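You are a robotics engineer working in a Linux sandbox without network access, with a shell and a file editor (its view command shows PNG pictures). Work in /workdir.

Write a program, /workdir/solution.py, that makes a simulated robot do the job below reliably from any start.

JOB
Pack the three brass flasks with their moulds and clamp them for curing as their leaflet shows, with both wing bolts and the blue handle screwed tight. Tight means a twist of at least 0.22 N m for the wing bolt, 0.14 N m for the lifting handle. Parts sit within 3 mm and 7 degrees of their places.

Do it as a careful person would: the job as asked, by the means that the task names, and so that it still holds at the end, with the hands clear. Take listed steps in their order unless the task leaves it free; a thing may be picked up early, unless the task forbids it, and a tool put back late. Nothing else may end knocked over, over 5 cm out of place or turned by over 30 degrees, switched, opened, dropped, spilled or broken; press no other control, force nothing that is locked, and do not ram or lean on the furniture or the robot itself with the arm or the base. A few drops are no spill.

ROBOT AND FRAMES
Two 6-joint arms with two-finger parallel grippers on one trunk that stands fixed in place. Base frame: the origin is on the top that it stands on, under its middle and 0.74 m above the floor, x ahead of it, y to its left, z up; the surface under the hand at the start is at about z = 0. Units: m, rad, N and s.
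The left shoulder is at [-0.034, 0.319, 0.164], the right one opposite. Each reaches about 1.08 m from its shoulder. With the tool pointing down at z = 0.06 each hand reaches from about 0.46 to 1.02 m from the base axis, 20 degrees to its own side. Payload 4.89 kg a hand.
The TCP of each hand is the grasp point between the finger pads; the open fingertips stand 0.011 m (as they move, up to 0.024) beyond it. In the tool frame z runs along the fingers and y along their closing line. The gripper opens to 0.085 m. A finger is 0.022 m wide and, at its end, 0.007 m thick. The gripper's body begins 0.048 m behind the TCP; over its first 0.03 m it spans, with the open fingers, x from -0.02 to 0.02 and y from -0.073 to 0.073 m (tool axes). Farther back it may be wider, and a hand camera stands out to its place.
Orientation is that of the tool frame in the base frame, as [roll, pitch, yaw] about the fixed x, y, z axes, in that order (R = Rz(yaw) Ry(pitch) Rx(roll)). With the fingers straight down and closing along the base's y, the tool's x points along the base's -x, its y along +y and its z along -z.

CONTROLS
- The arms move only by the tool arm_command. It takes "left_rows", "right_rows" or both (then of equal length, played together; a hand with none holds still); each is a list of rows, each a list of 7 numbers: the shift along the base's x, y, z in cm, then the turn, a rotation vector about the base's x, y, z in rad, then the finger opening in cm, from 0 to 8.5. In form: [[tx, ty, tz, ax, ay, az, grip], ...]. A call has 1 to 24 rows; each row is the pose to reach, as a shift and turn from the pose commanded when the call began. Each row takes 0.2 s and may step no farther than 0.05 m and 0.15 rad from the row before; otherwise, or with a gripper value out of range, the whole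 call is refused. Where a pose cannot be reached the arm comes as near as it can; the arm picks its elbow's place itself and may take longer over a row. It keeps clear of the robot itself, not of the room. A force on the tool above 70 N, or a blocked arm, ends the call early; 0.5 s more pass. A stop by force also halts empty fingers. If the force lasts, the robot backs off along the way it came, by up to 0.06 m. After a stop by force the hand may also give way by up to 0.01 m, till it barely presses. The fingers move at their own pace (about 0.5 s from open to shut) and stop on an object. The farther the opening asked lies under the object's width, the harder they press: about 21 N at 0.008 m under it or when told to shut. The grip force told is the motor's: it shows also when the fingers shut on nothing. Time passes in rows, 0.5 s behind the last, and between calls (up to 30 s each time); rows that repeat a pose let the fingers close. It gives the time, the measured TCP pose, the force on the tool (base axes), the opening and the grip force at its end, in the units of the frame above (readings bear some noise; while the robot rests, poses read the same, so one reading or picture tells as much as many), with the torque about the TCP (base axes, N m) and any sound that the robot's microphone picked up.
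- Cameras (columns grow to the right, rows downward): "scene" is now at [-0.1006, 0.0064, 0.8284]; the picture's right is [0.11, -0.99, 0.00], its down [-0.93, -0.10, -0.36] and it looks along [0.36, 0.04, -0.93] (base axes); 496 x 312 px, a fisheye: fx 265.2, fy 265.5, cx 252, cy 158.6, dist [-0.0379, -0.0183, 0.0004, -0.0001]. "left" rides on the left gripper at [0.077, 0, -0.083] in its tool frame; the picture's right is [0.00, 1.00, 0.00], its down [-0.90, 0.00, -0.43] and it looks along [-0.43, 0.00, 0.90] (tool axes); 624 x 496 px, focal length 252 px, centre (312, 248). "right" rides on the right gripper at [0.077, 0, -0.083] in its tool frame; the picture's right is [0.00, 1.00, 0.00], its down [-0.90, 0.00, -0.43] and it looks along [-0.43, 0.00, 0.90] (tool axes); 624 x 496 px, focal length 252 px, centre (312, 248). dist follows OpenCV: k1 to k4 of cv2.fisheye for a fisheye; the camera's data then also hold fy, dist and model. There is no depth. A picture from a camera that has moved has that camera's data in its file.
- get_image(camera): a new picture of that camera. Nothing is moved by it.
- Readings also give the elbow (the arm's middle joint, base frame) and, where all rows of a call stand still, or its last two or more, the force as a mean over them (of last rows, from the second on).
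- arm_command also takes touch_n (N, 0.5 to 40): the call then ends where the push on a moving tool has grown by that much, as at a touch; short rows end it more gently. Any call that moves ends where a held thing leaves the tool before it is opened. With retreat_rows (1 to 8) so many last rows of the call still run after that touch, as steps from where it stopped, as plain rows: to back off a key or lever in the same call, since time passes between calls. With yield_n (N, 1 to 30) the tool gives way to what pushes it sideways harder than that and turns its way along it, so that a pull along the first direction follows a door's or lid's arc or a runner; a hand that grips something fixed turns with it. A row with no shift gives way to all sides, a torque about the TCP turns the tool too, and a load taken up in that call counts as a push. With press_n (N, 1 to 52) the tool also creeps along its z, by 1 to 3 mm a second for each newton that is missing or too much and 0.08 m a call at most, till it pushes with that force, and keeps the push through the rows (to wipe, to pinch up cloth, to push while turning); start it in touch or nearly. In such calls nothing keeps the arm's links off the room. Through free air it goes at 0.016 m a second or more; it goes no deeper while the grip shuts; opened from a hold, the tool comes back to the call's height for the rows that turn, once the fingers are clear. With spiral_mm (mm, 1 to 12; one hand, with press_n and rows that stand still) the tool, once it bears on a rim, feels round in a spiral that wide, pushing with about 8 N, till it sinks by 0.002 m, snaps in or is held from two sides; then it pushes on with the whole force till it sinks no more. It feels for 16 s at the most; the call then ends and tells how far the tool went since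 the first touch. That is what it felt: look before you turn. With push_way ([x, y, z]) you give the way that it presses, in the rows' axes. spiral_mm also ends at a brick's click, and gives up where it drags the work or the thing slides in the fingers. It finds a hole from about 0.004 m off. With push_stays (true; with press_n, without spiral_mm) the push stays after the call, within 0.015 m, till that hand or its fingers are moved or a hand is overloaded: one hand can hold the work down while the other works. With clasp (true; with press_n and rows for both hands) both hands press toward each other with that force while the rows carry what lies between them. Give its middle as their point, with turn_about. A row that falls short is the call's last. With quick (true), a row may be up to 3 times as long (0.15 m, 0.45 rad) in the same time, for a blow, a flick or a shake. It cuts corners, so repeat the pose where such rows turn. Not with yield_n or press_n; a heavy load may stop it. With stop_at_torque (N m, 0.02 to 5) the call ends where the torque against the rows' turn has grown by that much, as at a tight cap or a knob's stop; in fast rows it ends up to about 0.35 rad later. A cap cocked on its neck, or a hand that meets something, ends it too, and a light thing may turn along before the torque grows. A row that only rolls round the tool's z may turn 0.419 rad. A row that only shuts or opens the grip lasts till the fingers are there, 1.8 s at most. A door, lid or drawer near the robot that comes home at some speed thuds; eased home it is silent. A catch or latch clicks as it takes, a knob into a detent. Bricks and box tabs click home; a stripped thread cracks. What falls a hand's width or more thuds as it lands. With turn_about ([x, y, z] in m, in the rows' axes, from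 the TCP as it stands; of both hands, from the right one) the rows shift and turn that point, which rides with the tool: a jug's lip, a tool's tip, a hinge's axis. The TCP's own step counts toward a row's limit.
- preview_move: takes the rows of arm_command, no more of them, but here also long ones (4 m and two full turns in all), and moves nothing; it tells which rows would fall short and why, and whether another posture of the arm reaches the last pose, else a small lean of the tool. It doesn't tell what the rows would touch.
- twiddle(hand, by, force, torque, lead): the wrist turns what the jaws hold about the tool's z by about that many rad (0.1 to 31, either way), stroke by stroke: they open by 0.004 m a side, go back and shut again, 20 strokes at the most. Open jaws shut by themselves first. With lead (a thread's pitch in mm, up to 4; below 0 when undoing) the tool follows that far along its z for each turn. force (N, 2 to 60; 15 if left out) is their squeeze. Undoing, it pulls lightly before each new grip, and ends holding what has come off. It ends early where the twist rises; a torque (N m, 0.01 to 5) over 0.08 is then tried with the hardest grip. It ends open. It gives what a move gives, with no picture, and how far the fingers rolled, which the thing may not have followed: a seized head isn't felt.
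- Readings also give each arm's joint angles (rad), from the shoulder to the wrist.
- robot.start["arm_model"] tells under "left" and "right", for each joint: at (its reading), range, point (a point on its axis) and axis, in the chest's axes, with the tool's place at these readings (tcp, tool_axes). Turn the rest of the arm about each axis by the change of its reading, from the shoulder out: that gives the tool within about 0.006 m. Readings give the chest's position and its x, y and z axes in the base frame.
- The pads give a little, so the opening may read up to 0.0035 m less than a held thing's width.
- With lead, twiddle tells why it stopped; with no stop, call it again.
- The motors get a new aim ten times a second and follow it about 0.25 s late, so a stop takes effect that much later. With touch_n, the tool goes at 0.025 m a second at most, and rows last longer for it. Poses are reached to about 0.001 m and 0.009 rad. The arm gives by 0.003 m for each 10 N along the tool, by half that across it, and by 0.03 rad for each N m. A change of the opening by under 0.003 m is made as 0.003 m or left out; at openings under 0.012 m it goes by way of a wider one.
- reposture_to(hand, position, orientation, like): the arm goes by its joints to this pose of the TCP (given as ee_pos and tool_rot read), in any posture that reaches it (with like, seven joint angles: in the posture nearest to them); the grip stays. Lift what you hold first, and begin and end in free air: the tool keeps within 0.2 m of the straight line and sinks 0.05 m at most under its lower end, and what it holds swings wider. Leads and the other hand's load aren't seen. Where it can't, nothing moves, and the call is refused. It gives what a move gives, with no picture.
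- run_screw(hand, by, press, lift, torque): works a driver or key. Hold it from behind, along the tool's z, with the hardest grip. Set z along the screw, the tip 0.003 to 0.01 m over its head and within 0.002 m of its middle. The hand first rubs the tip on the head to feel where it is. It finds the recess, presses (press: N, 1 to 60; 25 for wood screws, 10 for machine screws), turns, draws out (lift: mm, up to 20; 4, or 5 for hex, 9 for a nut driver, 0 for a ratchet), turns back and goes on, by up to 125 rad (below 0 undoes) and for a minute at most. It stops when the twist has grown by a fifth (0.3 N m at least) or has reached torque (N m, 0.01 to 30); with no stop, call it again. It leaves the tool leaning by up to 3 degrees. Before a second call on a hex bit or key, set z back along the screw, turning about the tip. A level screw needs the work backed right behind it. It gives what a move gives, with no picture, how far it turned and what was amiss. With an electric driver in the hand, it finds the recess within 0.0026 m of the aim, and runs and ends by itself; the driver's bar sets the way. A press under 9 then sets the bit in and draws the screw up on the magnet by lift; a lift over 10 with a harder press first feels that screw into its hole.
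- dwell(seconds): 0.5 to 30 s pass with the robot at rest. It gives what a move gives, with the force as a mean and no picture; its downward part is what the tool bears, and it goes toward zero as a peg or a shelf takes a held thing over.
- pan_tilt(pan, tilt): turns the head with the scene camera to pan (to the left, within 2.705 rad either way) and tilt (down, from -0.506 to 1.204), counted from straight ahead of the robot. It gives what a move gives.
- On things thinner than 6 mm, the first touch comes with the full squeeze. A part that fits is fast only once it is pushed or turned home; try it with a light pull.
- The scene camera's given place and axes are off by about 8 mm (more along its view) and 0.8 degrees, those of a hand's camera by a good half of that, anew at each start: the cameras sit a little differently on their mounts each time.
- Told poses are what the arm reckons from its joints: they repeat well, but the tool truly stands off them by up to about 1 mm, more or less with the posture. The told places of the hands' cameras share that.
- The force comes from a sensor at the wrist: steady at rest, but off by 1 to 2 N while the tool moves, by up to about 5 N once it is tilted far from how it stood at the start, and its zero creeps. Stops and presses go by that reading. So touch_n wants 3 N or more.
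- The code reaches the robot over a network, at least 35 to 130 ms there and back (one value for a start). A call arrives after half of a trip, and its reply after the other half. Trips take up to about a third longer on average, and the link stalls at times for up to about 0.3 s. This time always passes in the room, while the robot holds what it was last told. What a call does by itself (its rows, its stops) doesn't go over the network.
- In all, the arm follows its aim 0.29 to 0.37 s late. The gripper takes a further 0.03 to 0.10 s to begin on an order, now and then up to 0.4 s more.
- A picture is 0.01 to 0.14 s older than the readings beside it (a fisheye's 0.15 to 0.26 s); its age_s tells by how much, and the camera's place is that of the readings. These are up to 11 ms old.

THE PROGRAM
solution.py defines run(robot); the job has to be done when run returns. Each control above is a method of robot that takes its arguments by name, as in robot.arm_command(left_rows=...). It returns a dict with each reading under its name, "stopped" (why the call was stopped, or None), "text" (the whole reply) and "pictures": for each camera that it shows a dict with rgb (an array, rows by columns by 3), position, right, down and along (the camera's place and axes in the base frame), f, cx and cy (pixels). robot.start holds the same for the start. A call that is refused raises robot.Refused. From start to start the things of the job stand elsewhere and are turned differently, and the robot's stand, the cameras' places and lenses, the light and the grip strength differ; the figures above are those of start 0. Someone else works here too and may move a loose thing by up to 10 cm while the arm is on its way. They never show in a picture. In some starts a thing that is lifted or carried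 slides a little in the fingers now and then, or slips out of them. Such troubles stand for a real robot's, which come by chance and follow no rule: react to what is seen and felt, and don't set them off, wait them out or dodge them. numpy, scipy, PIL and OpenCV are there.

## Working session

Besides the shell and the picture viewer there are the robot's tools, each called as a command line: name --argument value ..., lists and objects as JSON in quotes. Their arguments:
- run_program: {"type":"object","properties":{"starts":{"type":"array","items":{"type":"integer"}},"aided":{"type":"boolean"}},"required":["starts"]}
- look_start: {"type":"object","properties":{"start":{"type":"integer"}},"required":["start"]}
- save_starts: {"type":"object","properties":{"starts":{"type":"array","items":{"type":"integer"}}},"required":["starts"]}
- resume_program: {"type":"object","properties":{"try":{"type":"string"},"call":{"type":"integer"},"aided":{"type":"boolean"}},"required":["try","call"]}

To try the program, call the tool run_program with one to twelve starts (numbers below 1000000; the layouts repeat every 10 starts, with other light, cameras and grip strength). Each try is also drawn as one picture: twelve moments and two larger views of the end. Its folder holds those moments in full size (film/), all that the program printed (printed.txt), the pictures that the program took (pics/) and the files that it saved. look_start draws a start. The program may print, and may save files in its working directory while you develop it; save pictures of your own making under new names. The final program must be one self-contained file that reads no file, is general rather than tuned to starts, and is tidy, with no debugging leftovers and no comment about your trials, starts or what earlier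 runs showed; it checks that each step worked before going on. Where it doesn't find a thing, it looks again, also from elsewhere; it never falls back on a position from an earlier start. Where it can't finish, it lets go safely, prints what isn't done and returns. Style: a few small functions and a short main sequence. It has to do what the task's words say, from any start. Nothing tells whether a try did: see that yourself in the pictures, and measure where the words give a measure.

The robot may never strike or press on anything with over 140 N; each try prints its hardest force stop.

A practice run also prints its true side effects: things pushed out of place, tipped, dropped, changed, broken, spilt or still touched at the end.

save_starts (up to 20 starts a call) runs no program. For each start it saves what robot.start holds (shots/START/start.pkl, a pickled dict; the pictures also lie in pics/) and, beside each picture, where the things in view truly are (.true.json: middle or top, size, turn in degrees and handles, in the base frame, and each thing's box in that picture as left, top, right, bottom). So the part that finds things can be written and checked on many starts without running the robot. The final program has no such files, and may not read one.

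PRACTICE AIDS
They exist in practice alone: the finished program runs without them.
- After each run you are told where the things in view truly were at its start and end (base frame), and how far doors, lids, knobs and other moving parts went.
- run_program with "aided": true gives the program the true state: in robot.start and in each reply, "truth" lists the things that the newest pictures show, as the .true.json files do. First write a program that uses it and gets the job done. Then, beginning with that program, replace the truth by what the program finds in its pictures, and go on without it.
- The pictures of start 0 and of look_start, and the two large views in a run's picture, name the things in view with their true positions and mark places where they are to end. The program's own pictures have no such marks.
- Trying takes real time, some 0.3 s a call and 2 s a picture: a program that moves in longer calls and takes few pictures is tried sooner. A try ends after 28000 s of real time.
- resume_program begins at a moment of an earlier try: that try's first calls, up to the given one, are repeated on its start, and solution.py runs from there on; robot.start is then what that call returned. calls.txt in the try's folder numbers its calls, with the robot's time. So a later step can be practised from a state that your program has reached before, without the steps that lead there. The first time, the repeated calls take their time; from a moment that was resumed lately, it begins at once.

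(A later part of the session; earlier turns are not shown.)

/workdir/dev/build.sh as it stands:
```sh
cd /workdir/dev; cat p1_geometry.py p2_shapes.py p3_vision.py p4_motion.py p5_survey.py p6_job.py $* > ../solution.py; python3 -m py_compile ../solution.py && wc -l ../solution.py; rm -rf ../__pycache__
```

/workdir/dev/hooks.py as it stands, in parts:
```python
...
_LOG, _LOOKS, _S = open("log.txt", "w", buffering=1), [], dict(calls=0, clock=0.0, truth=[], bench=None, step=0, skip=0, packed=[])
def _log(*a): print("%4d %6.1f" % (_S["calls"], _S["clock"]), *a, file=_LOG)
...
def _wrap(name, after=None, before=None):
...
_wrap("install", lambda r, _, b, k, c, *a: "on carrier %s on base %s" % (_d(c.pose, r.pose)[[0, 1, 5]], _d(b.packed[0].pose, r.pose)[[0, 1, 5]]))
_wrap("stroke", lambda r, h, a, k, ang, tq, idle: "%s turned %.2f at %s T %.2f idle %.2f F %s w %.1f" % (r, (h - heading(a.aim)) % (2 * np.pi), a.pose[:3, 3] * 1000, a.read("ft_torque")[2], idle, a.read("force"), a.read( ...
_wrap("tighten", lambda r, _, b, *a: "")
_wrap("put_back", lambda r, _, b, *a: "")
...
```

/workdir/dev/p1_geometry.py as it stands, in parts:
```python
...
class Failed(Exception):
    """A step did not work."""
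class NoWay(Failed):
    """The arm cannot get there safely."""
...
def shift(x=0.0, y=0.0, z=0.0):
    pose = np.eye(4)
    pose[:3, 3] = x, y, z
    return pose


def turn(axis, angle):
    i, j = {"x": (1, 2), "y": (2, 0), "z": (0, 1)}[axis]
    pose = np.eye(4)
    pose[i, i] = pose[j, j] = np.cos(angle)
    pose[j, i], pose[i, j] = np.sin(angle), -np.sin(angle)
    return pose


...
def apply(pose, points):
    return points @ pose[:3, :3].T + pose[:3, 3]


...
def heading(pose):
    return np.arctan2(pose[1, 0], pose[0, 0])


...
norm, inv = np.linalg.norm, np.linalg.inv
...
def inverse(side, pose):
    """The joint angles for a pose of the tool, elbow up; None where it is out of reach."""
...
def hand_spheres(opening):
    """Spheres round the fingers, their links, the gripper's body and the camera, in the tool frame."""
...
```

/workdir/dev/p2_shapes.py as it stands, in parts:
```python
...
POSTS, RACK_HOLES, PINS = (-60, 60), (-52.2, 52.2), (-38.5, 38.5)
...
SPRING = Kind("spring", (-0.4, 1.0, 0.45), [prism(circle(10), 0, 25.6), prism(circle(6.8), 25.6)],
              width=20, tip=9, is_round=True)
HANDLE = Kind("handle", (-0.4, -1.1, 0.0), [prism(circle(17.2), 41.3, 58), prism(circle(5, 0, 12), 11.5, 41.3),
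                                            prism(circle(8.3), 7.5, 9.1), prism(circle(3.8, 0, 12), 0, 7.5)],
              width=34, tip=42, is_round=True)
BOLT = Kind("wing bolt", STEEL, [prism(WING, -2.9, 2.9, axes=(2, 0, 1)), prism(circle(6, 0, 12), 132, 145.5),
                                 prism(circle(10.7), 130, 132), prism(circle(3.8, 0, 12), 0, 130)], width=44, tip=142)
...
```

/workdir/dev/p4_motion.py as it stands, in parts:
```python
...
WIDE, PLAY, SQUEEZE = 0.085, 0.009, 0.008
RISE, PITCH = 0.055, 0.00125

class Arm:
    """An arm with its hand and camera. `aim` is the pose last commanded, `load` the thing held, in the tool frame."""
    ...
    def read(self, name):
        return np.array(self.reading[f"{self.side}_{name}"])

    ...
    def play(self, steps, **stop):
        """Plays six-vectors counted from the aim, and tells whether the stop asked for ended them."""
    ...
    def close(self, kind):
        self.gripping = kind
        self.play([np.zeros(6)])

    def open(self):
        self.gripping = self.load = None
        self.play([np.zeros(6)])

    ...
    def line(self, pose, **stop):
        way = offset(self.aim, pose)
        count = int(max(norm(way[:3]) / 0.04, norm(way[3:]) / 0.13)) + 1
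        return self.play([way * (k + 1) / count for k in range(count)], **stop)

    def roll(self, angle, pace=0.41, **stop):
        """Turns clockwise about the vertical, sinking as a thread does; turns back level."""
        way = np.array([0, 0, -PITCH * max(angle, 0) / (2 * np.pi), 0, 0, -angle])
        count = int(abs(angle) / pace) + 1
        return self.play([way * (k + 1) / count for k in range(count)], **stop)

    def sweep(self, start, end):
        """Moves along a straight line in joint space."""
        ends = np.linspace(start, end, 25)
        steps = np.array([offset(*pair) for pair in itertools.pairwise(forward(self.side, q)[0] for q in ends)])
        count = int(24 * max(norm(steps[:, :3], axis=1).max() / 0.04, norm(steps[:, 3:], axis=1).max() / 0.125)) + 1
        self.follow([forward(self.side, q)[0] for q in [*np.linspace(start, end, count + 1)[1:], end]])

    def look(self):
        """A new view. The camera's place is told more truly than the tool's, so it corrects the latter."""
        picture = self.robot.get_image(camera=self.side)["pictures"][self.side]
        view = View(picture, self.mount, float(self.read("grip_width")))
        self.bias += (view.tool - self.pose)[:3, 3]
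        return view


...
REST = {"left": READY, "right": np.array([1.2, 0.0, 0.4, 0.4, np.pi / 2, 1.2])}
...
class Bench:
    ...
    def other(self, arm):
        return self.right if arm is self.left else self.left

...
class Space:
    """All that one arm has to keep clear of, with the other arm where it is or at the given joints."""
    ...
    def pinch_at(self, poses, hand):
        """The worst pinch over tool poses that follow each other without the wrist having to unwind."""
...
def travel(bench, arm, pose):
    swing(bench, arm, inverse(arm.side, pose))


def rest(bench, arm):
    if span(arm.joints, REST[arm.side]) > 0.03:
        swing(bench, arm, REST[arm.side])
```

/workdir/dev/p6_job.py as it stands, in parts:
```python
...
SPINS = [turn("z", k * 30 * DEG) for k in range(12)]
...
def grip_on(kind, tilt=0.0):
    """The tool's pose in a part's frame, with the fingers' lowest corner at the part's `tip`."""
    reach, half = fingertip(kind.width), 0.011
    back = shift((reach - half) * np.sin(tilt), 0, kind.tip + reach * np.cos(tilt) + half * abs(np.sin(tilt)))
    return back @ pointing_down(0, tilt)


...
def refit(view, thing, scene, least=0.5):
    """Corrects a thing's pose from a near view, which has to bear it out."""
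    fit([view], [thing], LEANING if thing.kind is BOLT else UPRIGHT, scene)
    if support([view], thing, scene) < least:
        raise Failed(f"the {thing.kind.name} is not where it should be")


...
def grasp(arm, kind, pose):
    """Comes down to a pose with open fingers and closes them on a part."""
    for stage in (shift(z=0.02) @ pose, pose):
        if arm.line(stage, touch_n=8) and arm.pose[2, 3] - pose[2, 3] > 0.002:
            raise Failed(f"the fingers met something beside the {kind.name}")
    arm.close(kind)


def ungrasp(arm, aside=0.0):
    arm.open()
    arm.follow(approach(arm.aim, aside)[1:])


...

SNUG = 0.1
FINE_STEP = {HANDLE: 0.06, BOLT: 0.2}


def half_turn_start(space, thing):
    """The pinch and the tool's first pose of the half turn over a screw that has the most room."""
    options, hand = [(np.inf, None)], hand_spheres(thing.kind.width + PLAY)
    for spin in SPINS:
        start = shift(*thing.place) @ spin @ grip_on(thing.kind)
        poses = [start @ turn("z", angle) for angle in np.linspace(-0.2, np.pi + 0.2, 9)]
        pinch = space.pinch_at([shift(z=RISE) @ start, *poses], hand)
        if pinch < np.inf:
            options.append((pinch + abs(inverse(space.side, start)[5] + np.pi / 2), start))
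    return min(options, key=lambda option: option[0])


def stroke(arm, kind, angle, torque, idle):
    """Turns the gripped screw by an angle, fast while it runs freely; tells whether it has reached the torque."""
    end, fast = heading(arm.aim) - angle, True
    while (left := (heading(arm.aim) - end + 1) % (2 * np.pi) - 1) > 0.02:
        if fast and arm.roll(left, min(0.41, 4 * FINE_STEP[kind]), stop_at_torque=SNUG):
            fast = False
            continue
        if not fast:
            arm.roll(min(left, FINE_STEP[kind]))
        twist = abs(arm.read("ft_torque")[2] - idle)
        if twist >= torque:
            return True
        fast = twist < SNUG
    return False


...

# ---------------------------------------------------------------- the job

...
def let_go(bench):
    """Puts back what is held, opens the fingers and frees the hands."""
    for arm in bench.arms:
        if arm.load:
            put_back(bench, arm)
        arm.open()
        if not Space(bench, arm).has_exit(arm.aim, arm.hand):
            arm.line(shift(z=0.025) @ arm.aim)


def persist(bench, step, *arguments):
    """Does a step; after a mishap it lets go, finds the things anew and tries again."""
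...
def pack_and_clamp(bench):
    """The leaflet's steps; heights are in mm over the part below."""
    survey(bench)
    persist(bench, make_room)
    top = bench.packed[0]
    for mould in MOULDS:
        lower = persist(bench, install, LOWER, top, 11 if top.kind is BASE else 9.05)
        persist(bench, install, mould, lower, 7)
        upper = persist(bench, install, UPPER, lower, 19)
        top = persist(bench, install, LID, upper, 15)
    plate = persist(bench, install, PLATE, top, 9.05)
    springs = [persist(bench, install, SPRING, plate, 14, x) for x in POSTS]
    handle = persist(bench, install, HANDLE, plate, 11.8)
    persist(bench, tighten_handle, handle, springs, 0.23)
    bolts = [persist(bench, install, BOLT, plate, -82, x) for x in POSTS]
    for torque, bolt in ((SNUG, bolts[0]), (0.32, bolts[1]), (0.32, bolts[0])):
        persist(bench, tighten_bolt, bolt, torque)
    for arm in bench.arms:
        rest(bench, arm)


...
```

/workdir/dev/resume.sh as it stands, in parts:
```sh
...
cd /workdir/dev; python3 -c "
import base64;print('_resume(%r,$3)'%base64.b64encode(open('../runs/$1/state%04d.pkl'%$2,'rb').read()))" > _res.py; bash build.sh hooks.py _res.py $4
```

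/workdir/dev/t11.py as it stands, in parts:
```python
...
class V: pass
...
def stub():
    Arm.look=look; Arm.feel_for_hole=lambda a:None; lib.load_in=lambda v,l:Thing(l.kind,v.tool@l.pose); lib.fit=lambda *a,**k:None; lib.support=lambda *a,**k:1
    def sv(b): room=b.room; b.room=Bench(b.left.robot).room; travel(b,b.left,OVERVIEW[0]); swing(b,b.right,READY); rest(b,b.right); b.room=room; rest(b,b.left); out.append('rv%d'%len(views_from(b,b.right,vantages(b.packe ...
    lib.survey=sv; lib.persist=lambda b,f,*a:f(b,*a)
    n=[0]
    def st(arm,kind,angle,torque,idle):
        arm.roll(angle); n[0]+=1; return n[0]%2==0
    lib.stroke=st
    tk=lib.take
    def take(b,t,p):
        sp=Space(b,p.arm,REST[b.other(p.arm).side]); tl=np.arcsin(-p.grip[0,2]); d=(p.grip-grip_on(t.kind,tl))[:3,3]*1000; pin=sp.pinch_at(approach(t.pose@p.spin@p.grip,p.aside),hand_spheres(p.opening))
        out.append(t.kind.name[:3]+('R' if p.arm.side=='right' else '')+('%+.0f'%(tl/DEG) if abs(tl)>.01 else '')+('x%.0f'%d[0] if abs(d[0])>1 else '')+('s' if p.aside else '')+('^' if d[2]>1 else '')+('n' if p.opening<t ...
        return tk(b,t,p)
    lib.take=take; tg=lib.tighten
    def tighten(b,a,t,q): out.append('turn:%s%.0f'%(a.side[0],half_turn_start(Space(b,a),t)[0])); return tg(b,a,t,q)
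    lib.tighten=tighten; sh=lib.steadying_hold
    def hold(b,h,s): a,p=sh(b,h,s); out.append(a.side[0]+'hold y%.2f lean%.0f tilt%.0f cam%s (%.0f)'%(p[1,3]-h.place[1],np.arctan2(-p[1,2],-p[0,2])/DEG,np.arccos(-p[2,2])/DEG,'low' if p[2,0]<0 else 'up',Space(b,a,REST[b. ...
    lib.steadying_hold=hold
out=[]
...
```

```bash
cd /workdir; cut -c1-260 $(ls -d runs/*/ | tail -1)log.txt | head -80
```

```text
 288    0.0 == handle pressure plate 11.8
 292  488.4 refit handle s 0.77 moved [-0.9 -0.2  0.5] 
 296  495.8 take handle left cost 9.5 tilt 8 aside 0 w 0.0340 g 23.1
 299  500.1 hover left s 0.71/0.74 slid [-1.7 -0.1  0.  -0.1 -0. ] (free [ 0.2  1.1 -1.9]) miss [ 0.3  0.  -0.6] 
 299  500.1 refit base 0.35 s 0.50 moved [ 0.2 -0.5 -0.3] 
 299  500.1 refit pressure plate 0.35 s 0.62 moved [-0.2 -0.2 -0.1] 
 301  504.9 set_down left dz -0.1 F [-0.2 -0.2  1.8]
 304  507.6 refit base 0.35 s 0.53 moved [0.1 0.6 0. ] 
 304  507.6 refit pressure plate 0.35 s 0.63 moved [0.1 0.1 0.2] 
 304  507.6 refit handle 0.4 s 0.76 moved [ 0.4 -0.2 -1.4] 
 304  507.6 install handle pressure plate 11.8 on carrier [  0.2  -1.  148.4] on base [  0.1  -0.7 147.8]
 304  507.6 == handle  0.23
 306  511.9 refit handle s 0.79 moved [-0.5  0.4  2. ] 
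 307  511.9 [('flask cla', -91.0), ('lower fla', -91.0), ('upper fla', -91.0), ('flask lid', -91.0), ('lower fla', -91.0), ('upper fla', -91.0), ('flask lid', -91.0), ('lower fla', -92.0), ('upper fla', -92.0), ('flask lid', -91.0), ('pressure ', -91.0)]
 310  517.5 gripped at [ 311.6 -158.2  217.7] yaw 2.62 T [-4. -3.  0.] F [-0.3  0.4  1. ] w 34.0 
 311  524.1 stroke at [ 311.7 -158.4  217.1] yaw -0.52 T [4. 4. 6.] F [-1.6  2.3 12.4] w 34.0 
 312  525.2 still at [ 311.7 -158.4  217.1] yaw -0.52 T [6. 1. 5.] F [-1.5  1.9 12.2] w 34.0 
 313  526.8 open at [ 311.7 -158.4  217.2] yaw -0.52 T [-4. -2.  3.] F [-0.4  0.2  1.7] w 42.8 
 315  529.1 [('flask cla', -91.0), ('lower fla', -91.0), ('upper fla', -91.0), ('flask lid', -91.0), ('lower fla', -91.0), ('upper fla', -91.0), ('flask lid', -91.0), ('lower fla', -92.0), ('upper fla', -92.0), ('flask lid', -91.0), ('pressure ', -91.0)]
 316  530.4 shut at [ 312.2 -158.3  212.6] yaw 2.62 T [ 4. -4.  3.] F [-0.6  0.1  2. ] w 33.6 
 317  534.5 stroke at [ 312.4 -158.5  212. ] yaw -0.52 T [8. 3. 7.] F [-1.1  1.4 10.1] w 34.0 
 318  535.6 still at [ 312.4 -158.5  212. ] yaw -0.52 T [8. 7. 6.] F [-0.9  1.2 10. ] w 34.0 
 319  537.2 open at [ 312.4 -158.5  212. ] yaw -0.52 T [-5. -4.  3.] F [-0.6  0.1  1.1] w 43.1 
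 321  541.5 shut at [ 311.8 -158.5  207.5] yaw 2.62 T [-4.  0.  0.] F [0.1 0.1 1. ] w 33.6 
 322  546.8 stroke at [ 312.3 -159.2  206.9] yaw -0.52 T [7. 5. 5.] F [ 1.3  0.2 11.6] w 33.6 
 323  548.0 still at [ 312.2 -159.2  206.9] yaw -0.52 T [5. 7. 5.] F [ 1.6  0.1 11.6] w 33.6 
 324  549.5 open at [ 312.3 -159.2  206.9] yaw -0.53 T [-5. -3.  3.] F [-0.4  0.2  1.3] w 43.1 
 326  553.0 shut at [ 311.6 -158.3  201.6] yaw 2.61 T [-3. -2.  3.] F [-0.3 -0.1  1.3] w 33.6 
 327  557.1 stroke at [ 312.5 -158.8  201.2] yaw -0.52 T [13.  7.  6.] F [ 1.  -0.2 10.9] w 33.6 
 328  558.3 still at [ 312.4 -158.8  201.2] yaw -0.52 T [10.  2.  5.] F [ 0.7 -0.1 11.1] w 33.6 
 329  559.9 open at [ 312.5 -158.8  201.1] yaw -0.52 T [ 0. -5.  2.] F [-0.6 -0.3  1. ] w 43.1 
 331  563.3 shut at [ 311.7 -158.4  195.9] yaw 2.61 T [ 0. -1.  2.] F [-0.4 -0.2  1.2] w 33.6 
 332  567.9 stroke at [ 312.1 -158.8  195.3] yaw -0.53 T [17.  6.  5.] F [ 0.9 -0.1 11.4] w 33.6 
 333  569.0 still at [ 312.1 -158.8  195.3] yaw -0.53 T [15.  4.  6.] F [ 0.9  0.  11.4] w 33.6 
 334  570.6 open at [ 312.2 -158.8  195.3] yaw -0.53 T [ 3. -4.  3.] F [-0.4 -0.2  0.9] w 43.1 
 336  574.0 shut at [ 311.6 -158.2  190.1] yaw 2.60 T [-5. -3.  0.] F [-0.1  0.3  1.4] w 33.3 
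 337  579.4 stroke at [ 312.4 -159.2  189.4] yaw -0.54 T [12. 11.  4.] F [ 1.7 -0.3 11.5] w 33.3 
 338  580.5 still at [ 312.4 -159.2  189.4] yaw -0.54 T [14.  8.  3.] F [ 1.6 -0.4 11.5] w 33.3 
 339  582.1 open at [ 312.5 -159.2  189.4] yaw -0.54 T [2. 3. 3.] F [ 0.  -0.3  1. ] w 42.8 
 341  584.4 [('flask cla', -91.0), ('lower fla', -91.0), ('upper fla', -91.0), ('flask lid', -92.0), ('lower fla', -91.0), ('upper fla', -91.0), ('flask lid', -91.0), ('lower fla', -92.0), ('upper fla', -92.0), ('flask lid', -91.0), ('pressure ', -92.0)]
 342  585.7 shut at [ 311.7 -158.4  184.2] yaw 2.60 T [-8. -3.  0.] F [-0.2  0.2  1.3] w 33.3 
 348  598.5 end
```

```bash
cd /workdir/dev; cat > ed.py <<'EOF'
def sub(f,a,b,n=1):
    s=open(f).read(); assert s.count(a)>=1,(f,a); open(f,'w').write(s.replace(a,b) if n==0 else s.replace(a,b,n))
def between(f,a,b,new):
    s=open(f).read(); i=s.index(a); j=s.index(b,i) if b else len(s); open(f,'w').write(s[:i]+new+s[j:])
P1,P2,P3,P4,P5,P6='p1_geometry.py p2_shapes.py p3_vision.py p4_motion.py p5_survey.py p6_job.py'.split()
EOF
python3 - <<'EOF'
from ed import *
between(P4,'    def roll(','    def sweep(','''    def roll(self, angle, pace=0.41, push=0.0, **stop):
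        """Turns clockwise about the vertical, sinking as a thread does and pushing down by some newtons meanwhile."""
        way = np.array([0, 0, -PITCH * max(angle, 0) / (2 * np.pi), 0, 0, -angle])
        shares = np.linspace(0, 1, int(abs(angle) / pace) + 2)[1:]
        if push:
            give = np.array([0, 0, -GIVE * push, 0, 0, 0])
            return self.play([way * share + give for share in (0, 0, 0, *shares, 1, 1)] + [way], **stop)
        return self.play([way * share for share in shares], **stop)

''')
sub(P4,'RISE, PITCH = 0.055, 0.00125','RISE, PITCH, GIVE = 0.055, 0.00125, 0.00033')
between(P6,'SNUG = 0.1','def half_turn_start','''SNUG = 0.1
# The pace of a free and of a biting turn, and the push that keeps the loose stack from turning along.
TURNING = {HANDLE: (0.25, 0.03, 28), BOLT: (0.41, 0.15, 0)}


''')
between(P6,'def stroke(','# ---------------------------------------------------------------- the job','''def stroke(arm, kind, angle, torque):
    """Turns the gripped screw by an angle, slowly once it bites; tells whether it has reached the torque."""
    fast, slow, push = TURNING[kind]
    end, idle = heading(arm.aim) - angle, arm.read("ft_torque")[2]
    pace, limit = fast, SNUG
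    while (left := (heading(arm.aim) - end + 1) % (2 * np.pi) - 1) > 0.03:
        wound = max(0.0, arm.read("ft_torque")[2] - idle)
        if arm.roll(min(left, 17 * pace), pace, push, stop_at_torque=max(0.03, float(limit - wound))):
            if limit >= torque:
                return True
            pace, limit = slow, torque
    return False


def grip_screw(bench, thing):
    """Grips a screw from above with the arm that has room to turn it; gives the arm and the turn that is left."""
    for arm in bench.arms:
        start = half_turn_start(Space(bench, arm, REST[bench.other(arm).side]), thing)
        if start is not None:
            rest(bench, bench.other(arm))
            arm.opening = thing.kind.width + PLAY
            travel(bench, arm, shift(z=RISE) @ start)
            refit(arm.look(), thing, bench.things, 0.4)
            lead = 0.0 if thing.kind.is_round else (heading(start) - heading(thing.pose)) % np.pi
            pose = shift(*apply(thing.pose, grip_on(thing.kind)[:3, 3]) - start[:3, 3]) @ start
            for share in (0.5, 1):
                arm.line(shift(z=RISE) @ pose @ turn("z", share * lead))
            grasp(arm, thing.kind, pose @ turn("z", lead))
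            return arm, np.pi - lead
    raise NoWay(f"there is no room to turn the {thing.kind.name}")


def tighten(bench, thing, torque):
    """Screws a thing down by half turns till it takes the torque."""
    arm, angle = grip_screw(bench, thing)
    for _ in range(18):
        tight = stroke(arm, thing.kind, angle, torque)
        thing.pose = arm.aim @ inv(grip_on(thing.kind))
        if tight:
            return ungrasp(arm)
        arm.open()
        arm.roll(-np.pi)
        arm.close(thing.kind)
        angle = np.pi
    raise Failed(f"the {thing.kind.name} does not come tight")


''')
between(P6,'def half_turn_start','def stroke(','''def half_turn_start(space, thing):
    """The tool's first pose of the half turn over a screw that has the most room; or None."""
    options, hand = [(np.inf, None)], hand_spheres(thing.kind.width + PLAY)
    for spin in SPINS:
        start = shift(*thing.place) @ spin @ grip_on(thing.kind)
        poses = [start @ turn("z", angle) for angle in np.linspace(-0.2, np.pi + 0.2, 9)]
        pinch = space.pinch_at([shift(z=RISE) @ start, *poses], hand)
        if pinch < np.inf:
            options.append((pinch + abs(inverse(space.side, start)[5] + np.pi / 2), start))
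    return min(options, key=lambda option: option[0])[1]


''')
between(P6,'    springs = [persist','    for arm in bench.arms:\n        rest(bench, arm)','''    for x in POSTS:
        persist(bench, install, SPRING, plate, 14, x)
    handle = persist(bench, install, HANDLE, plate, 11.8)
    persist(bench, tighten, handle, 0.2)
    bolts = [persist(bench, install, BOLT, plate, -82, x) for x in POSTS]
    for bolt, torque in ((bolts[0], SNUG), (bolts[1], 0.3), (bolts[0], 0.3)):
        persist(bench, tighten, bolt, torque)
''')
between('hooks.py','_wrap("stroke"','_wrap("tighten"','''_roll = Arm.roll
def _rl(a, angle, *r, **k):
    h = heading(a.aim); s = _roll(a, angle, *r, **k)
    if angle > 0: _log("roll %.2f stop %s %.2f turned %.2f at %s T %.2f F %s w %.1f g %.0f" % (angle, s, k["stop_at_torque"], (h - heading(a.aim)) % (2 * np.pi), a.pose[:3, 3] * 1000, a.read("ft_torque")[2], a.read("force"), a.read("grip_width") * 1000, a.read("grasp_force")))
    return s
Arm.roll = _rl
def _yaws(b, arm):
    arm.look(); p = b.packed[0].place
    return [(t["name"][:5], round(t["centre"][2] * 1000), t["yaw"]) for t in sorted(_S["truth"], key=lambda t: t["centre"][2]) if norm(t["centre"][:2] - p[:2]) < .07 and "mould" not in t["name"]]
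''')
sub('hooks.py','_wrap("tighten", lambda r, _, b, *a: "")','_wrap("tighten", lambda r, _, b, *a: _yaws(b, b.left) if _S["truth"] else "")')
s=open('t11.py').read()
i=s.index('    lib.take=take; tg='); j=s.index('out=[]\n')
s=s[:i]+'''    lib.take=take; tg=lib.grip_screw
    def gs(b,t): a,x=tg(b,t); out.append('turn:'+a.side[0]); return a,x
    lib.grip_screw=gs
'''+s[j:]
s=s.replace('def st(arm,kind,angle,torque,idle)','def st(arm,kind,angle,torque)'); open('t11.py','w').write(s)
EOF
bash resume.sh 016_start8 304 303
```

```text
1319 ../solution.py
```

```bash
cd /workdir; tail -3 runs/016_start8/calls.txt; grep -n "^30[2-5] " runs/016_start8/calls.txt
```

```text
346 596.6 s arm_command
347 597.6 s arm_command
348 598.5 s arm_command
302:302 506.1 s arm_command
303:303 507.6 s arm_command
304:304 507.7 s get_image
305:305 511.9 s arm_command
```

resume_program --try "016_start8" --call 303 --aided true

```text
start 8: the program ran to its end; ended at 1042 s after 239 calls; force stops 0; side effects: none; picture: runs/017_start8/film.png
truly, at the start (base frame, m): flask clamp base middle [0.312, -0.159, 0.031], turned -91.0 degrees; lower flask half middle [0.142, -0.046, 0.015], turned -100.0 degrees; bridge mould middle [0.419, 0.046, 0.013], turned -84.0 degrees; upper flask half middle [0.191, -0.273, 0.009], turned -60.0 degrees; flask lid middle [0.266, -0.429, 0.006], turned -92.0 degrees; lower flask half middle [0.22, -0.022, 0.015], turned -99.0 degrees; bridge mould middle [0.41, 0.134, 0.013], turned -77.0 degrees; upper flask half middle [0.325, -0.297, 0.009], turned -86.0 degrees; flask lid middle [0.405, -0.405, 0.006], turned -98.0 degrees; lower flask half middle [0.396, -0.05, 0.015], turned -89.0 degrees; bridge mould middle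 [0.22, 0.085, 0.013], turned -68.0 degrees; upper flask half middle [0.472, -0.063, 0.009], turned -87.0 degrees; flask lid middle [0.48, -0.214, 0.006], turned -82.0 degrees; pressure plate middle [0.4, -0.188, 0.01], turned -96.0 degrees; clamp spring middle [0.501, 0.013, 0.013], turned -79.0 degrees; clamp spring middle [0.488, 0.099, 0.013], turned -100.0 degrees
truly, at the end (base frame, m): flask clamp base middle [0.313, -0.159, 0.031], turned -90.0 degrees; lower flask half middle [0.314, -0.159, 0.026], turned -90.0 degrees; upper flask half middle [0.314, -0.159, 0.039], turned -90.0 degrees; flask lid middle [0.313, -0.159, 0.137], turned -87.0 degrees; lower flask half middle [0.314, -0.159, 0.069], turned -90.0 degrees; upper flask half middle [0.314, -0.159, 0.082], turned -90.0 degrees; flask lid middle [0.314, -0.159, 0.051], turned -89.0 degrees; lower flask half middle [0.314, -0.159, 0.112], turned -90.0 degrees; upper flask half middle [0.313, -0.159, 0.125], turned -90.0 degrees; flask lid middle [0.314, -0.159, 0.094], turned -90.0 degrees; pressure plate middle [0.314, -0.158, 0.151], turned -90.0 degrees; clamp spring middle [0.314, -0.098, 0.168], turned -75.0 degrees; clamp spring middle [0.314, -0.218, 0.168], turned -106.0 degrees; wing bolt middle [0.313, -0.099, 0.128], turned -49.0 degrees; wing bolt middle [0.314, -0.219, 0.128], turned -59.0 degrees; lifting handle middle [0.314, -0.158, 0.177], turned -100.0 degrees
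Trying again: the base is not where it should be.
Trying again: the wing bolt lies askew.
Done.
```

```bash
cd /workdir; cut -c1-330 $(ls -d runs/*/ | tail -1)log.txt | head -100
```

```text
 303    0.0 == handle 0.2
 305  511.5 refit handle 0.4 s 0.80 moved [-0.4  0.1  2.9] err [-0.1  0.4 -0. ] yaw -16.2 tilt 0
 311  525.2 roll 3.14 stop False 0.10 turned 3.14 at [ 311.6 -158.6  217. ] T 0.04 F [1.5 0.  1.8] w 34.0 g 23
 315  537.5 roll 3.14 stop False 0.10 turned 3.14 at [ 311.8 -158.9  216.5] T 0.05 F [-0.9  0.3  1.7] w 34.0 g 23
 319  547.5 roll 3.14 stop False 0.10 turned 3.14 at [ 311.9 -158.7  216.2] T 0.02 F [-0.8 -1.5  1.6] w 34.0 g 23
 323  558.1 roll 3.14 stop False 0.10 turned 3.14 at [ 311.9 -158.8  215.7] T 0.05 F [-0.2  0.   1.5] w 34.0 g 23
 327  568.2 roll 3.14 stop False 0.10 turned 3.14 at [ 311.6 -158.6  215. ] T 0.01 F [ 1.4 -1.1  1.6] w 34.0 g 23
 331  580.4 roll 3.14 stop False 0.10 turned 3.14 at [ 311.3 -158.9  214.4] T 0.03 F [-0.1  0.4  1.4] w 34.0 g 22
 335  590.7 roll 3.14 stop False 0.10 turned 3.14 at [ 311.6 -159.   213.7] T 0.04 F [-0.8 -0.5  1.3] w 34.0 g 22
 339  600.0    ! left stopped in row 17 (left hand): the torque grew by the amount asked; the commanded pose is now the measured one [] [0.7, 0.2, 3.1]
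 339  600.0 roll 3.14 stop True 0.10 turned 2.94 at [ 312.1 -159.1  213.2] T -0.12 F [0.7 0.2 3.1] w 34.0 g 24
 340  601.6    ! left stopped in row 6 (left hand): the torque grew by the amount asked; the commanded pose is now the measured one [] [-0.1, 0.0, 2.4]
 340  601.6 roll 0.20 stop True 0.20 turned 0.01 at [ 312.5 -159.2  213. ] T -0.19 F [-0.1  0.   2.4] w 34.0 g 23
 343  604.3 tighten handle 0.2 [('lower', 26, -91.0), ('flask', 31, -91.0), ('upper', 39, -91.0), ('flask', 51, -91.0), ('lower', 69, -91.0), ('upper', 82, -91.0), ('flask', 94, -91.0), ('lower', 112, -91.0), ('upper', 125, -91.0), ('flask', 137, -88.0), ('press', 151, -83.0), ('clamp', 168, -73.0), ('clamp', 168, -99.0), ('lift
 343  604.3 == wing bolt pressure plate -82 -60
 346  614.2 refit wing bolt s 0.79 moved [0.9 0.6 0.2] err [0.6 2.  0.1] yaw -0.7 tilt 1
 350  620.9 take wing bolt left cost 0.5 tilt -0 aside 0 w 0.0441 g 28.5
 352  624.0 hover left s 0.78/0.78 slid [ 0.4 -0.5  0.  -0.2  0. ] (free [ 1.8 -2.  -1.1]) miss [ 0.3 -0.  -0.3] err [-0.2  2.   0.5] yaw -0.6 tilt 1
 352  624.0 refit base 0.35 s 0.39 moved [-0.3 -0.2  0.8] 
 352  624.0 refit pressure plate 0.35 s 0.42 moved [ 0.5 -0.1  2. ] 
 355  641.3    ! left stopped in row 2 (left hand): it sank and bears again, or is held from two sides; the commanded pose is now the measured one ['the left tool went since the first touch: [0.0035, -0.0023, -0.0202]'] [-0.7, 0.0, 1.9]
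 356  660.4    ! left  ['the left tool went since the first touch: [-0.0039, -0.0018, -0.0806]'] [-0.5, 0.5, 0.8]
 357  679.4    ! left  ['the left tool went since the first touch: [-0.0009, 0.0005, -0.0005]'] [2.1, -1.0, 6.5]
 357  679.4 set_down left dz 2.9 F [ 2.1 -1.   6.5]
 360  682.5 hover left s 0.73/0.78 slid [-0.8 -1.1  0.  -0.4  0. ] (free [-9.9  3.5  4.3]) miss [-0.5  0.7 -1.9] err [ 0.3  1.1 -0.6] yaw 0.0 tilt 2
 360  682.5 refit base 0.35 s 0.51 moved [-0.3  0.6  2.6] 
 360  682.5 refit pressure plate 0.35 s 0.54 moved [-0.2  0.1  1.2] 
 364  715.5    ! left stopped in row 2 (left hand): it sank and bears again, or is held from two sides; the commanded pose is now the measured one ['the left tool went since the first touch: [0.0065, 0.0012, -0.0042]'] [0.2, 0.6, 1.2]
 364  715.5 set_down left dz -1.2 F [0.2 0.6 1.2]
 367  718.2 refit  base  0.35 FAILED the base is not where it should be
 367  718.2 install  wing bolt pressure plate -82 -60 FAILED the base is not where it should be
 382  741.1 recognise 6 views, missing []
 382  741.1 install wing bolt pressure plate -82 -60 on carrier [ 0.  58.   4.2] on base [ 0.3 58.2  6.7]
 382  741.1 == wing bolt pressure plate -82 60
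 384  748.5 refit wing bolt s 0.70 moved [-0.2 -0.4  0. ] err [0.2 0.9 0.1] yaw -0.8 tilt 1
 388  755.1 take wing bolt left cost 2.5 tilt -24 aside 0 w 0.0441 g 27.6
 390  758.4 hover left s 0.58/0.65 slid [-0.1  0.2  0.   0.  -0. ] (free [-29.   -0.2  12.5]) miss [ 0.2  0.5 -0. ] err [-0.7  0.7 -0.2] yaw -0.2 tilt 1
 390  758.4 refit base 0.35 s 0.60 moved [ 0.6  0.3 -0.4] 
 390  758.4 refit pressure plate 0.35 s 0.56 moved [ 0.1  0.3 -0.3] 
 392  766.8 set_down left dz -0.2 F [-1.2 -3.7 -0.5]
 395  769.5 refit base 0.35 s 0.46 moved [ 0.4  0.3 -0. ] 
 395  769.5 refit pressure plate 0.35 s 0.53 moved [ 0.   0.9 -0.7] 
 395  769.5 refit wing bolt 0.4 s 0.62 moved [ 0.8 -2.1 -0.2] err [1.6 0.  0.3] yaw -0.3 tilt 0
 395  769.5 install  wing bolt pressure plate -82 60 FAILED the wing bolt lies askew
 410  792.5 recognise 6 views, missing []
 410  792.5 install wing bolt pressure plate -82 60 on carrier [  0.6 -60.9  -0.4] on base [  0.7 -59.5   1.2]
 410  792.5 == wing bolt 0.1
 412  797.9 refit wing bolt 0.4 s 0.61 moved [-1.5  0.   0.8] err [-0.4  0.6  1. ] yaw 0.1 tilt 0
 418  808.8 roll 1.68 stop False 0.10 turned 1.68 at [313.3 -98.2 223.3] T 0.05 F [-0.2  0.8  3.4] w 44.1 g 31
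 422  815.9 roll 3.14 stop False 0.10 turned 3.14 at [313.5 -98.2 222. ] T 0.05 F [ 2.9 -1.5  0.9] w 44.1 g 26
 426  823.8 roll 3.14 stop False 0.10 turned 3.14 at [313.8 -98.3 221.3] T 0.06 F [ 3.4 -1.1  0.9] w 44.1 g 30
 430  831.6 roll 3.14 stop False 0.10 turned 3.14 at [313.9 -98.  220.9] T 0.05 F [ 3.2 -1.8  1.1] w 44.1 g 30
 434  839.2 roll 3.14 stop False 0.10 turned 3.14 at [313.9 -98.2 220.5] T 0.06 F [ 2.9 -1.6  0.7] w 44.1 g 30
 438  847.8 roll 3.14 stop False 0.10 turned 3.14 at [313.9 -98.2 220. ] T 0.04 F [ 2.7 -1.8  0.7] w 44.1 g 30
 442  855.6 roll 3.14 stop False 0.10 turned 3.14 at [313.8 -98.3 219.6] T 0.06 F [ 3.  -1.4  1.2] w 44.1 g 30
 446  863.8 roll 3.14 stop False 0.10 turned 3.14 at [313.7 -98.3 218.9] T 0.04 F [ 3.  -1.4  0.4] w 44.1 g 30
 450  870.7 roll 3.14 stop False 0.10 turned 3.14 at [313.8 -98.1 218.4] T 0.04 F [ 3.1 -1.3  0.9] w 44.1 g 29
 454  877.8 roll 3.14 stop False 0.10 turned 3.14 at [314.  -98.  217.5] T 0.04 F [ 2.9 -2.   0.9] w 44.1 g 30
 458  886.4 roll 3.14 stop False 0.10 turned 3.14 at [313.8 -98.3 217. ] T 0.05 F [ 3.4 -1.8  0.7] w 44.1 g 30
 462  893.8 roll 3.14 stop False 0.10 turned 3.14 at [313.9 -98.3 216.5] T 0.06 F [3.7 1.8 3.5] w 44.1 g 30
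 466  901.2    ! left stopped in row 6 (left hand): the torque grew by the amount asked; the commanded pose is now the measured one [] [0.3, 1.1, 1.0]
 466  901.2 roll 3.14 stop True 0.10 turned 1.76 at [313.4 -97.9 215.9] T -0.09 F [0.3 1.1 1. ] w 44.1 g 30
 469  903.9 tighten wing bolt 0.1 [('lower', 26, -90.0), ('flask', 31, -90.0), ('upper', 39, -90.0), ('lower', 69, -90.0), ('upper', 82, -90.0), ('lower', 112, -90.0), ('upper', 125, -90.0), ('wing ', 128, -13.0), ('wing ', 135, 1.0), ('flask', 137, -87.0), ('press', 151, -90.0), ('clamp', 168, -75.0), ('clamp', 168, -106.0), ('
 469  903.9 == wing bolt 0.3
 471  907.2 refit wing bolt 0.4 s 0.65 moved [-1.2 -0.7 -0.2] err [-1.4  0.1  0.6] yaw -0.5 tilt 0
 477  918.0 roll 2.10 stop False 0.10 turned 2.10 at [ 314.  -218.3  222.8] T 0.07 F [ 2.6 -1.7  0.6] w 44.1 g 30
 481  926.0 roll 3.14 stop False 0.10 turned 3.14 at [ 313.8 -218.5  221.5] T 0.03 F [ 2.6 -1.6  0.9] w 44.1 g 27
 485  933.0 roll 3.14 stop False 0.10 turned 3.14 at [ 314.4 -218.4  220.8] T 0.06 F [ 2.9 -2.6  0.8] w 44.1 g 26
 489  941.5 roll 3.14 stop False 0.10 turned 3.14 at [ 313.8 -218.2  220.6] T 0.09 F [-0.6  0.1  1. ] w 44.1 g 27
 493  950.8 roll 3.14 stop False 0.10 turned 3.14 at [ 313.8 -218.3  219.7] T 0.07 F [ 3.  -2.1  0.5] w 44.1 g 26
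 497  958.6 roll 3.14 stop False 0.10 turned 3.14 at [ 314.1 -218.3  219.8] T 0.06 F [ 2.6 -2.2  0.6] w 44.1 g 30
 501  966.5 roll 3.14 stop False 0.10 turned 3.14 at [ 313.9 -218.3  219. ] T 0.06 F [-0.2 -0.2  0.7] w 44.1 g 30
 505  973.9 roll 3.14 stop False 0.10 turned 3.14 at [ 314.1 -218.3  218.4] T 0.07 F [ 2.6 -2.   0.5] w 44.1 g 30
 509  982.0 roll 3.14 stop False 0.10 turned 3.14 at [ 314.  -218.2  217.7] T 0.04 F [ 3.  -1.9  0.6] w 44.1 g 30
 513  989.8 roll 3.14 stop False 0.10 turned 3.14 at [ 314.1 -218.6  216.8] T 0.06 F [ 2.6 -2.   1.1] w 44.1 g 30
 517  997.6 roll 3.14 stop False 0.10 turned 3.14 at [ 314.  -218.3  216.3] T 0.04 F [ 2.5 -0.4  0.9] w 44.1 g 30
 521 1004.6 roll 3.14 stop False 0.10 turned 3.14 at [ 314.1 -218.5  215.6] T 0.07 F [ 2.9 -1.1  0.7] w 44.1 g 30
 525 1010.9    ! left stopped in row 5 (left hand): the torque grew by the amount asked; the commanded pose is now the measured one [] [-0.3, 0.6, 0.9]
 525 1010.9 roll 3.14 stop True 0.10 turned 1.45 at [ 313.7 -217.6  215.2] T -0.13 F [-0.3  0.6  0.9] w 44.1 g 30
 526 1013.5    ! left stopped in row 5 (left hand): the torque grew by the amount asked; the commanded pose is now the measured one [] [0.0, -0.1, 1.1]
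 526 1013.5 roll 1.69 stop True 0.30 turned 0.59 at [ 313.9 -217.8  215. ] T -0.25 F [ 0.  -0.1  1.1] w 44.1 g 30
 529 1016.2 tighten wing bolt 0.3 [('lower', 26, -90.0), ('flask', 31, -90.0), ('upper', 39, -90.0), ('flask', 51, -89.0), ('lower', 69, -90.0), ('upper', 82, -90.0), ('flask', 94, -90.0), ('lower', 112, -90.0), ('upper', 125, -90.0), ('wing ', 128, -13.0), ('wing ', 128, -59.0), ('flask', 137, -87.0), ('press', 151, -90.0), ('c
 529 1016.2 == wing bolt 0.3
 531 1021.8 refit wing bolt 0.4 s 0.66 moved [-0.7 -0.5 -2.4] err [-0.7  0.6  1. ] yaw -0.4 tilt 0
 537 1031.8    ! left stopped in row 2 (left hand): the torque grew by the amount asked; the commanded pose is now the measured one [] [0.2, -0.1, 1.1]
 537 1031.8 roll 1.34 stop True 0.10 turned 0.01 at [313.2 -98.4 216.6] T -0.14 F [ 0.2 -0.1  1.1] w 44.1 g 30
 538 1034.5    ! left stopped in row 5 (left hand): the torque grew by the amount asked; the commanded pose is now the measured one [] [-0.4, 0.3, 0.8]
 538 1034.5 roll 1.32 stop True 0.30 turned 0.62 at [313.1 -98.3 216.4] T -0.24 F [-0.4  0.3  0.8] w 44.1 g 30
 541 1037.2 tighten wing bolt 0.3 [('lower', 26, -90.0), ('flask', 31, -90.0), ('upper', 39, -90.0), ('flask', 51, -89.0), ('lower', 69, -90.0), ('upper', 82, -90.0), ('flask', 94, -90.0), ('lower', 112, -90.0), ('upper', 125, -90.0), ('wing ', 128, -49.0), ('wing ', 128, -59.0), ('flask', 137, -87.0), ('press', 151, -90.0), ('c
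 542 1042.4 end
```

```bash
cd /workdir; cut -c1-200 runs/010_start0/printed.txt | tail -32; echo; cut -c1-200 runs/011_start0/printed.txt | grep -n -i "stop" | head -20;  cut -c1-200 runs/011_start0/printed.txt | tail -22
```

```text
start  t 329.1 yaw 84.9 z 0.2188 Fz 1.5 Tz 0.010 w 0.0341 g 18.3 stopped in row 1 (left hand): the force on the tool changed by as much 
turn   t 331.6 yaw -23.7 z 0.2185 Fz 0.6 Tz 0.040 w 0.0341 g 19.2  
back   t 337.1 yaw -63.0 z 0.2180 Fz 0.5 Tz 0.010 w 0.0428 g 0.1  
grip   t 338.9 yaw -63.0 z 0.2182 Fz 0.4 Tz 0.010 w 0.0341 g 20.4  
turn   t 339.9 yaw -82.1 z 0.2181 Fz 1.2 Tz 0.040 w 0.0341 g 20.3 stopped in row 3 (left hand): the torque grew by the amount asked; the 
    truth [('k half', 0.026, -95.0), ('p base', 0.031, -95.0), ('k half', 0.039, -95.0), ('sk lid', 0.051, -95.0), ('k half', 0.069, -95.0), ('k half', 0.082, -95.0), ('sk lid', 0.094, -95.0), ('k hal
grip   t 344.4 yaw -59.6 z 0.2181 Fz 1.5 Tz 0.000 w 0.0341 g 20.8  
press  t 345.9 yaw -59.6 z 0.2079 Fz 20.0 Tz -0.010 w 0.0335 g 20.5  
ints allow a turn about the tool's z of: [6.109, 0.0]
chest position: [0.0, -0.0001, 0.164]
chest axes: [[1.0, 0.0, 0.0002], [0.0, 1.0, -0.0001], [-0.0002, 0.0001, 1.0]]
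head pan, tilt: [0.106, 1.201]
step   t 346.9 yaw -62.5 z 0.2006 Fz 19.1 Tz 0.050 w 0.0335 g 20.5  
step   t 347.9 yaw -65.4 z 0.1951 Fz 20.1 Tz 0.040 w 0.0331 g 21.2  
step   t 348.8 yaw -68.0 z 0.1890 Fz 19.0 Tz 0.030 w 0.0341 g 20.0  
step   t 350.0 yaw -71.1 z 0.1771 Fz 7.7 Tz 0.000 w 0.0331 g 14.5  
step   t 350.9 yaw -73.9 z 0.1769 Fz 20.4 Tz 0.040 w 0.0331 g 13.9  
step   t 351.9 yaw -76.5 z 0.1769 Fz 32.0 Tz 0.110 w 0.0335 g 12.7  
step   t 352.8 yaw -79.3 z 0.1765 Fz 38.4 Tz 0.170 w 0.0335 g 13.8  
step   t 353.8 yaw -82.2 z 0.1765 Fz 38.7 Tz 0.220 w 0.0335 g 13.8  
step   t 354.7 yaw -84.9 z 0.1766 Fz 40.4 Tz 0.210 w 0.0335 g 13.9  
step   t 355.6 yaw -87.8 z 0.1766 Fz 40.1 Tz 0.200 w 0.0331 g 14.2  
step   t 356.6 yaw -90.6 z 0.1766 Fz 40.5 Tz 0.220 w 0.0331 g 14.2  
step   t 357.5 yaw -93.4 z 0.1766 Fz 40.4 Tz 0.220 w 0.0331 g 13.9  
step   t 358.5 yaw -96.2 z 0.1766 Fz 39.8 Tz 0.270 w 0.0331 g 14.1  
step   t 359.4 yaw -99.3 z 0.1766 Fz 40.1 Tz 0.300 w 0.0331 g 13.9  
    truth [('k half', 0.026, -95.0), ('p base', 0.031, -95.0), ('k half', 0.039, -95.0), ('sk lid', 0.051, -95.0), ('k half', 0.069, -95.0), ('k half', 0.082, -96.0), ('sk lid', 0.094, -95.0), ('k hal

3:touch  t 351.4 yaw 84.8 z 0.2221 F [-0.2  0.   0.9] Tz 0.000 w 0.0439 g 17.6 stopped in row 4 (left hand): the force on the tool cha 
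8:touch  t 375.3 yaw 85.0 z 0.2222 F [-0.1 -0.1  2.2] Tz 0.060 w 0.0439 g 17.1 stopped in row 4 (left hand): the force on the tool cha 
24:turn   t 490.2 yaw 41.7 z 0.2151 F [ 0.8 -0.7  0.2] Tz -0.120 w 0.0439 g 20.4 stopped in row 5 (left hand): the torque grew by the am 
53:turn   t 613.6 yaw 3.4 z 0.2158 F [ 0.1 -0.6 -0.6] Tz -0.050 w 0.0439 g 20.3 stopped in row 7 (left hand): the torque grew by the am 
86:turn   t 711.0 yaw 109.7 z 0.2143 F [-0.1  0.   0.2] Tz -0.130 w 0.0335 g 20.6 stopped in row 3 (left hand): the torque grew by the am 
SHORT [-0.0037 -0.0006 -0.0001  0.0108 -0.0113  0.094 ] None 
right_joint angles: [1.349, 0.002, 0.0, 0.394, 0.396, 1.573, 1.349]
right_elbow: [0.053, -0.4181, 0.589]
left joints allow a turn about the tool's z of: [0.0, -6.109]
chest position: [0.0, -0.0001, 0.164]
chest axes: [[1.0, 0.0, 0.0], [0.0, 1.0, 0.0], [0.0, 0.0, 1.0]]
head pan, tilt: [0.106, 1.201]
turn   t 640.6 yaw -50.6 z 0.2182 F [-3.8  6.8  1.8] Tz 0.020 w 0.0341 g 20.1  
turn   t 650.2 yaw -50.8 z 0.2177 F [-4.8  6.8  1.3] Tz 0.030 w 0.0341 g 20.2  
turn   t 659.9 yaw -50.8 z 0.2173 F [-4.6  6.7  1.9] Tz 0.040 w 0.0335 g 20.2  
turn   t 669.2 yaw -51.0 z 0.2167 F [-4.3  6.8  1.7] Tz 0.030 w 0.0335 g 20.5  
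turn   t 677.7 yaw -50.7 z 0.2162 F [-5.4  9.7  2. ] Tz 0.040 w 0.0335 g 20.9  
turn   t 686.5 yaw -50.9 z 0.2156 F [-4.1  7.1  3.6] Tz 0.030 w 0.0335 g 20.3  
turn   t 694.7 yaw -50.8 z 0.2151 F [-4.5  6.7  3.6] Tz 0.040 w 0.0335 g 20.3  
turn   t 704.1 yaw -51.0 z 0.2142 F [-4.4  6.1  0.9] Tz 0.040 w 0.0335 g 20.5  
turn   t 711.0 yaw 109.7 z 0.2143 F [-0.1  0.   0.2] Tz -0.130 w 0.0335 g 20.6 stopped in row 3 (left hand): the torque grew by the am 
step   t 711.9 yaw 107.8 z 0.2143 F [-0.3 -0.7  0.7] Tz 0.180 w 0.0335 g 19.6  
step   t 712.9 yaw 103.6 z 0.2143 F [-0.6 -0.6 -0.3] Tz 0.220 w 0.0335 g 20.3  
step   t 713.8 yaw 99.9 z 0.2143 F [ 0.2 -0.7  0. ] Tz 0.260 w 0.0335 g 20.8  
step   t 714.7 yaw 95.7 z 0.2142 F [-0.1 -1.1  0.1] Tz 0.250 w 0.0335 g 20.5  
step   t 715.7 yaw 92.1 z 0.2142 F [-0.5 -0.9  0.3] Tz 0.410 w 0.0335 g 20.8  
    truth [(' bolt', [0.282, -0.203, 0.127], -101.0, 0), (' bolt', [0.293, -0.083, 0.128], 44.0, 0), ('plate', [0.287, -0.143, 0.151], -95.0, 0), ('andle', [0.287, -0.143, 0.177], -95.0, 0)]
```

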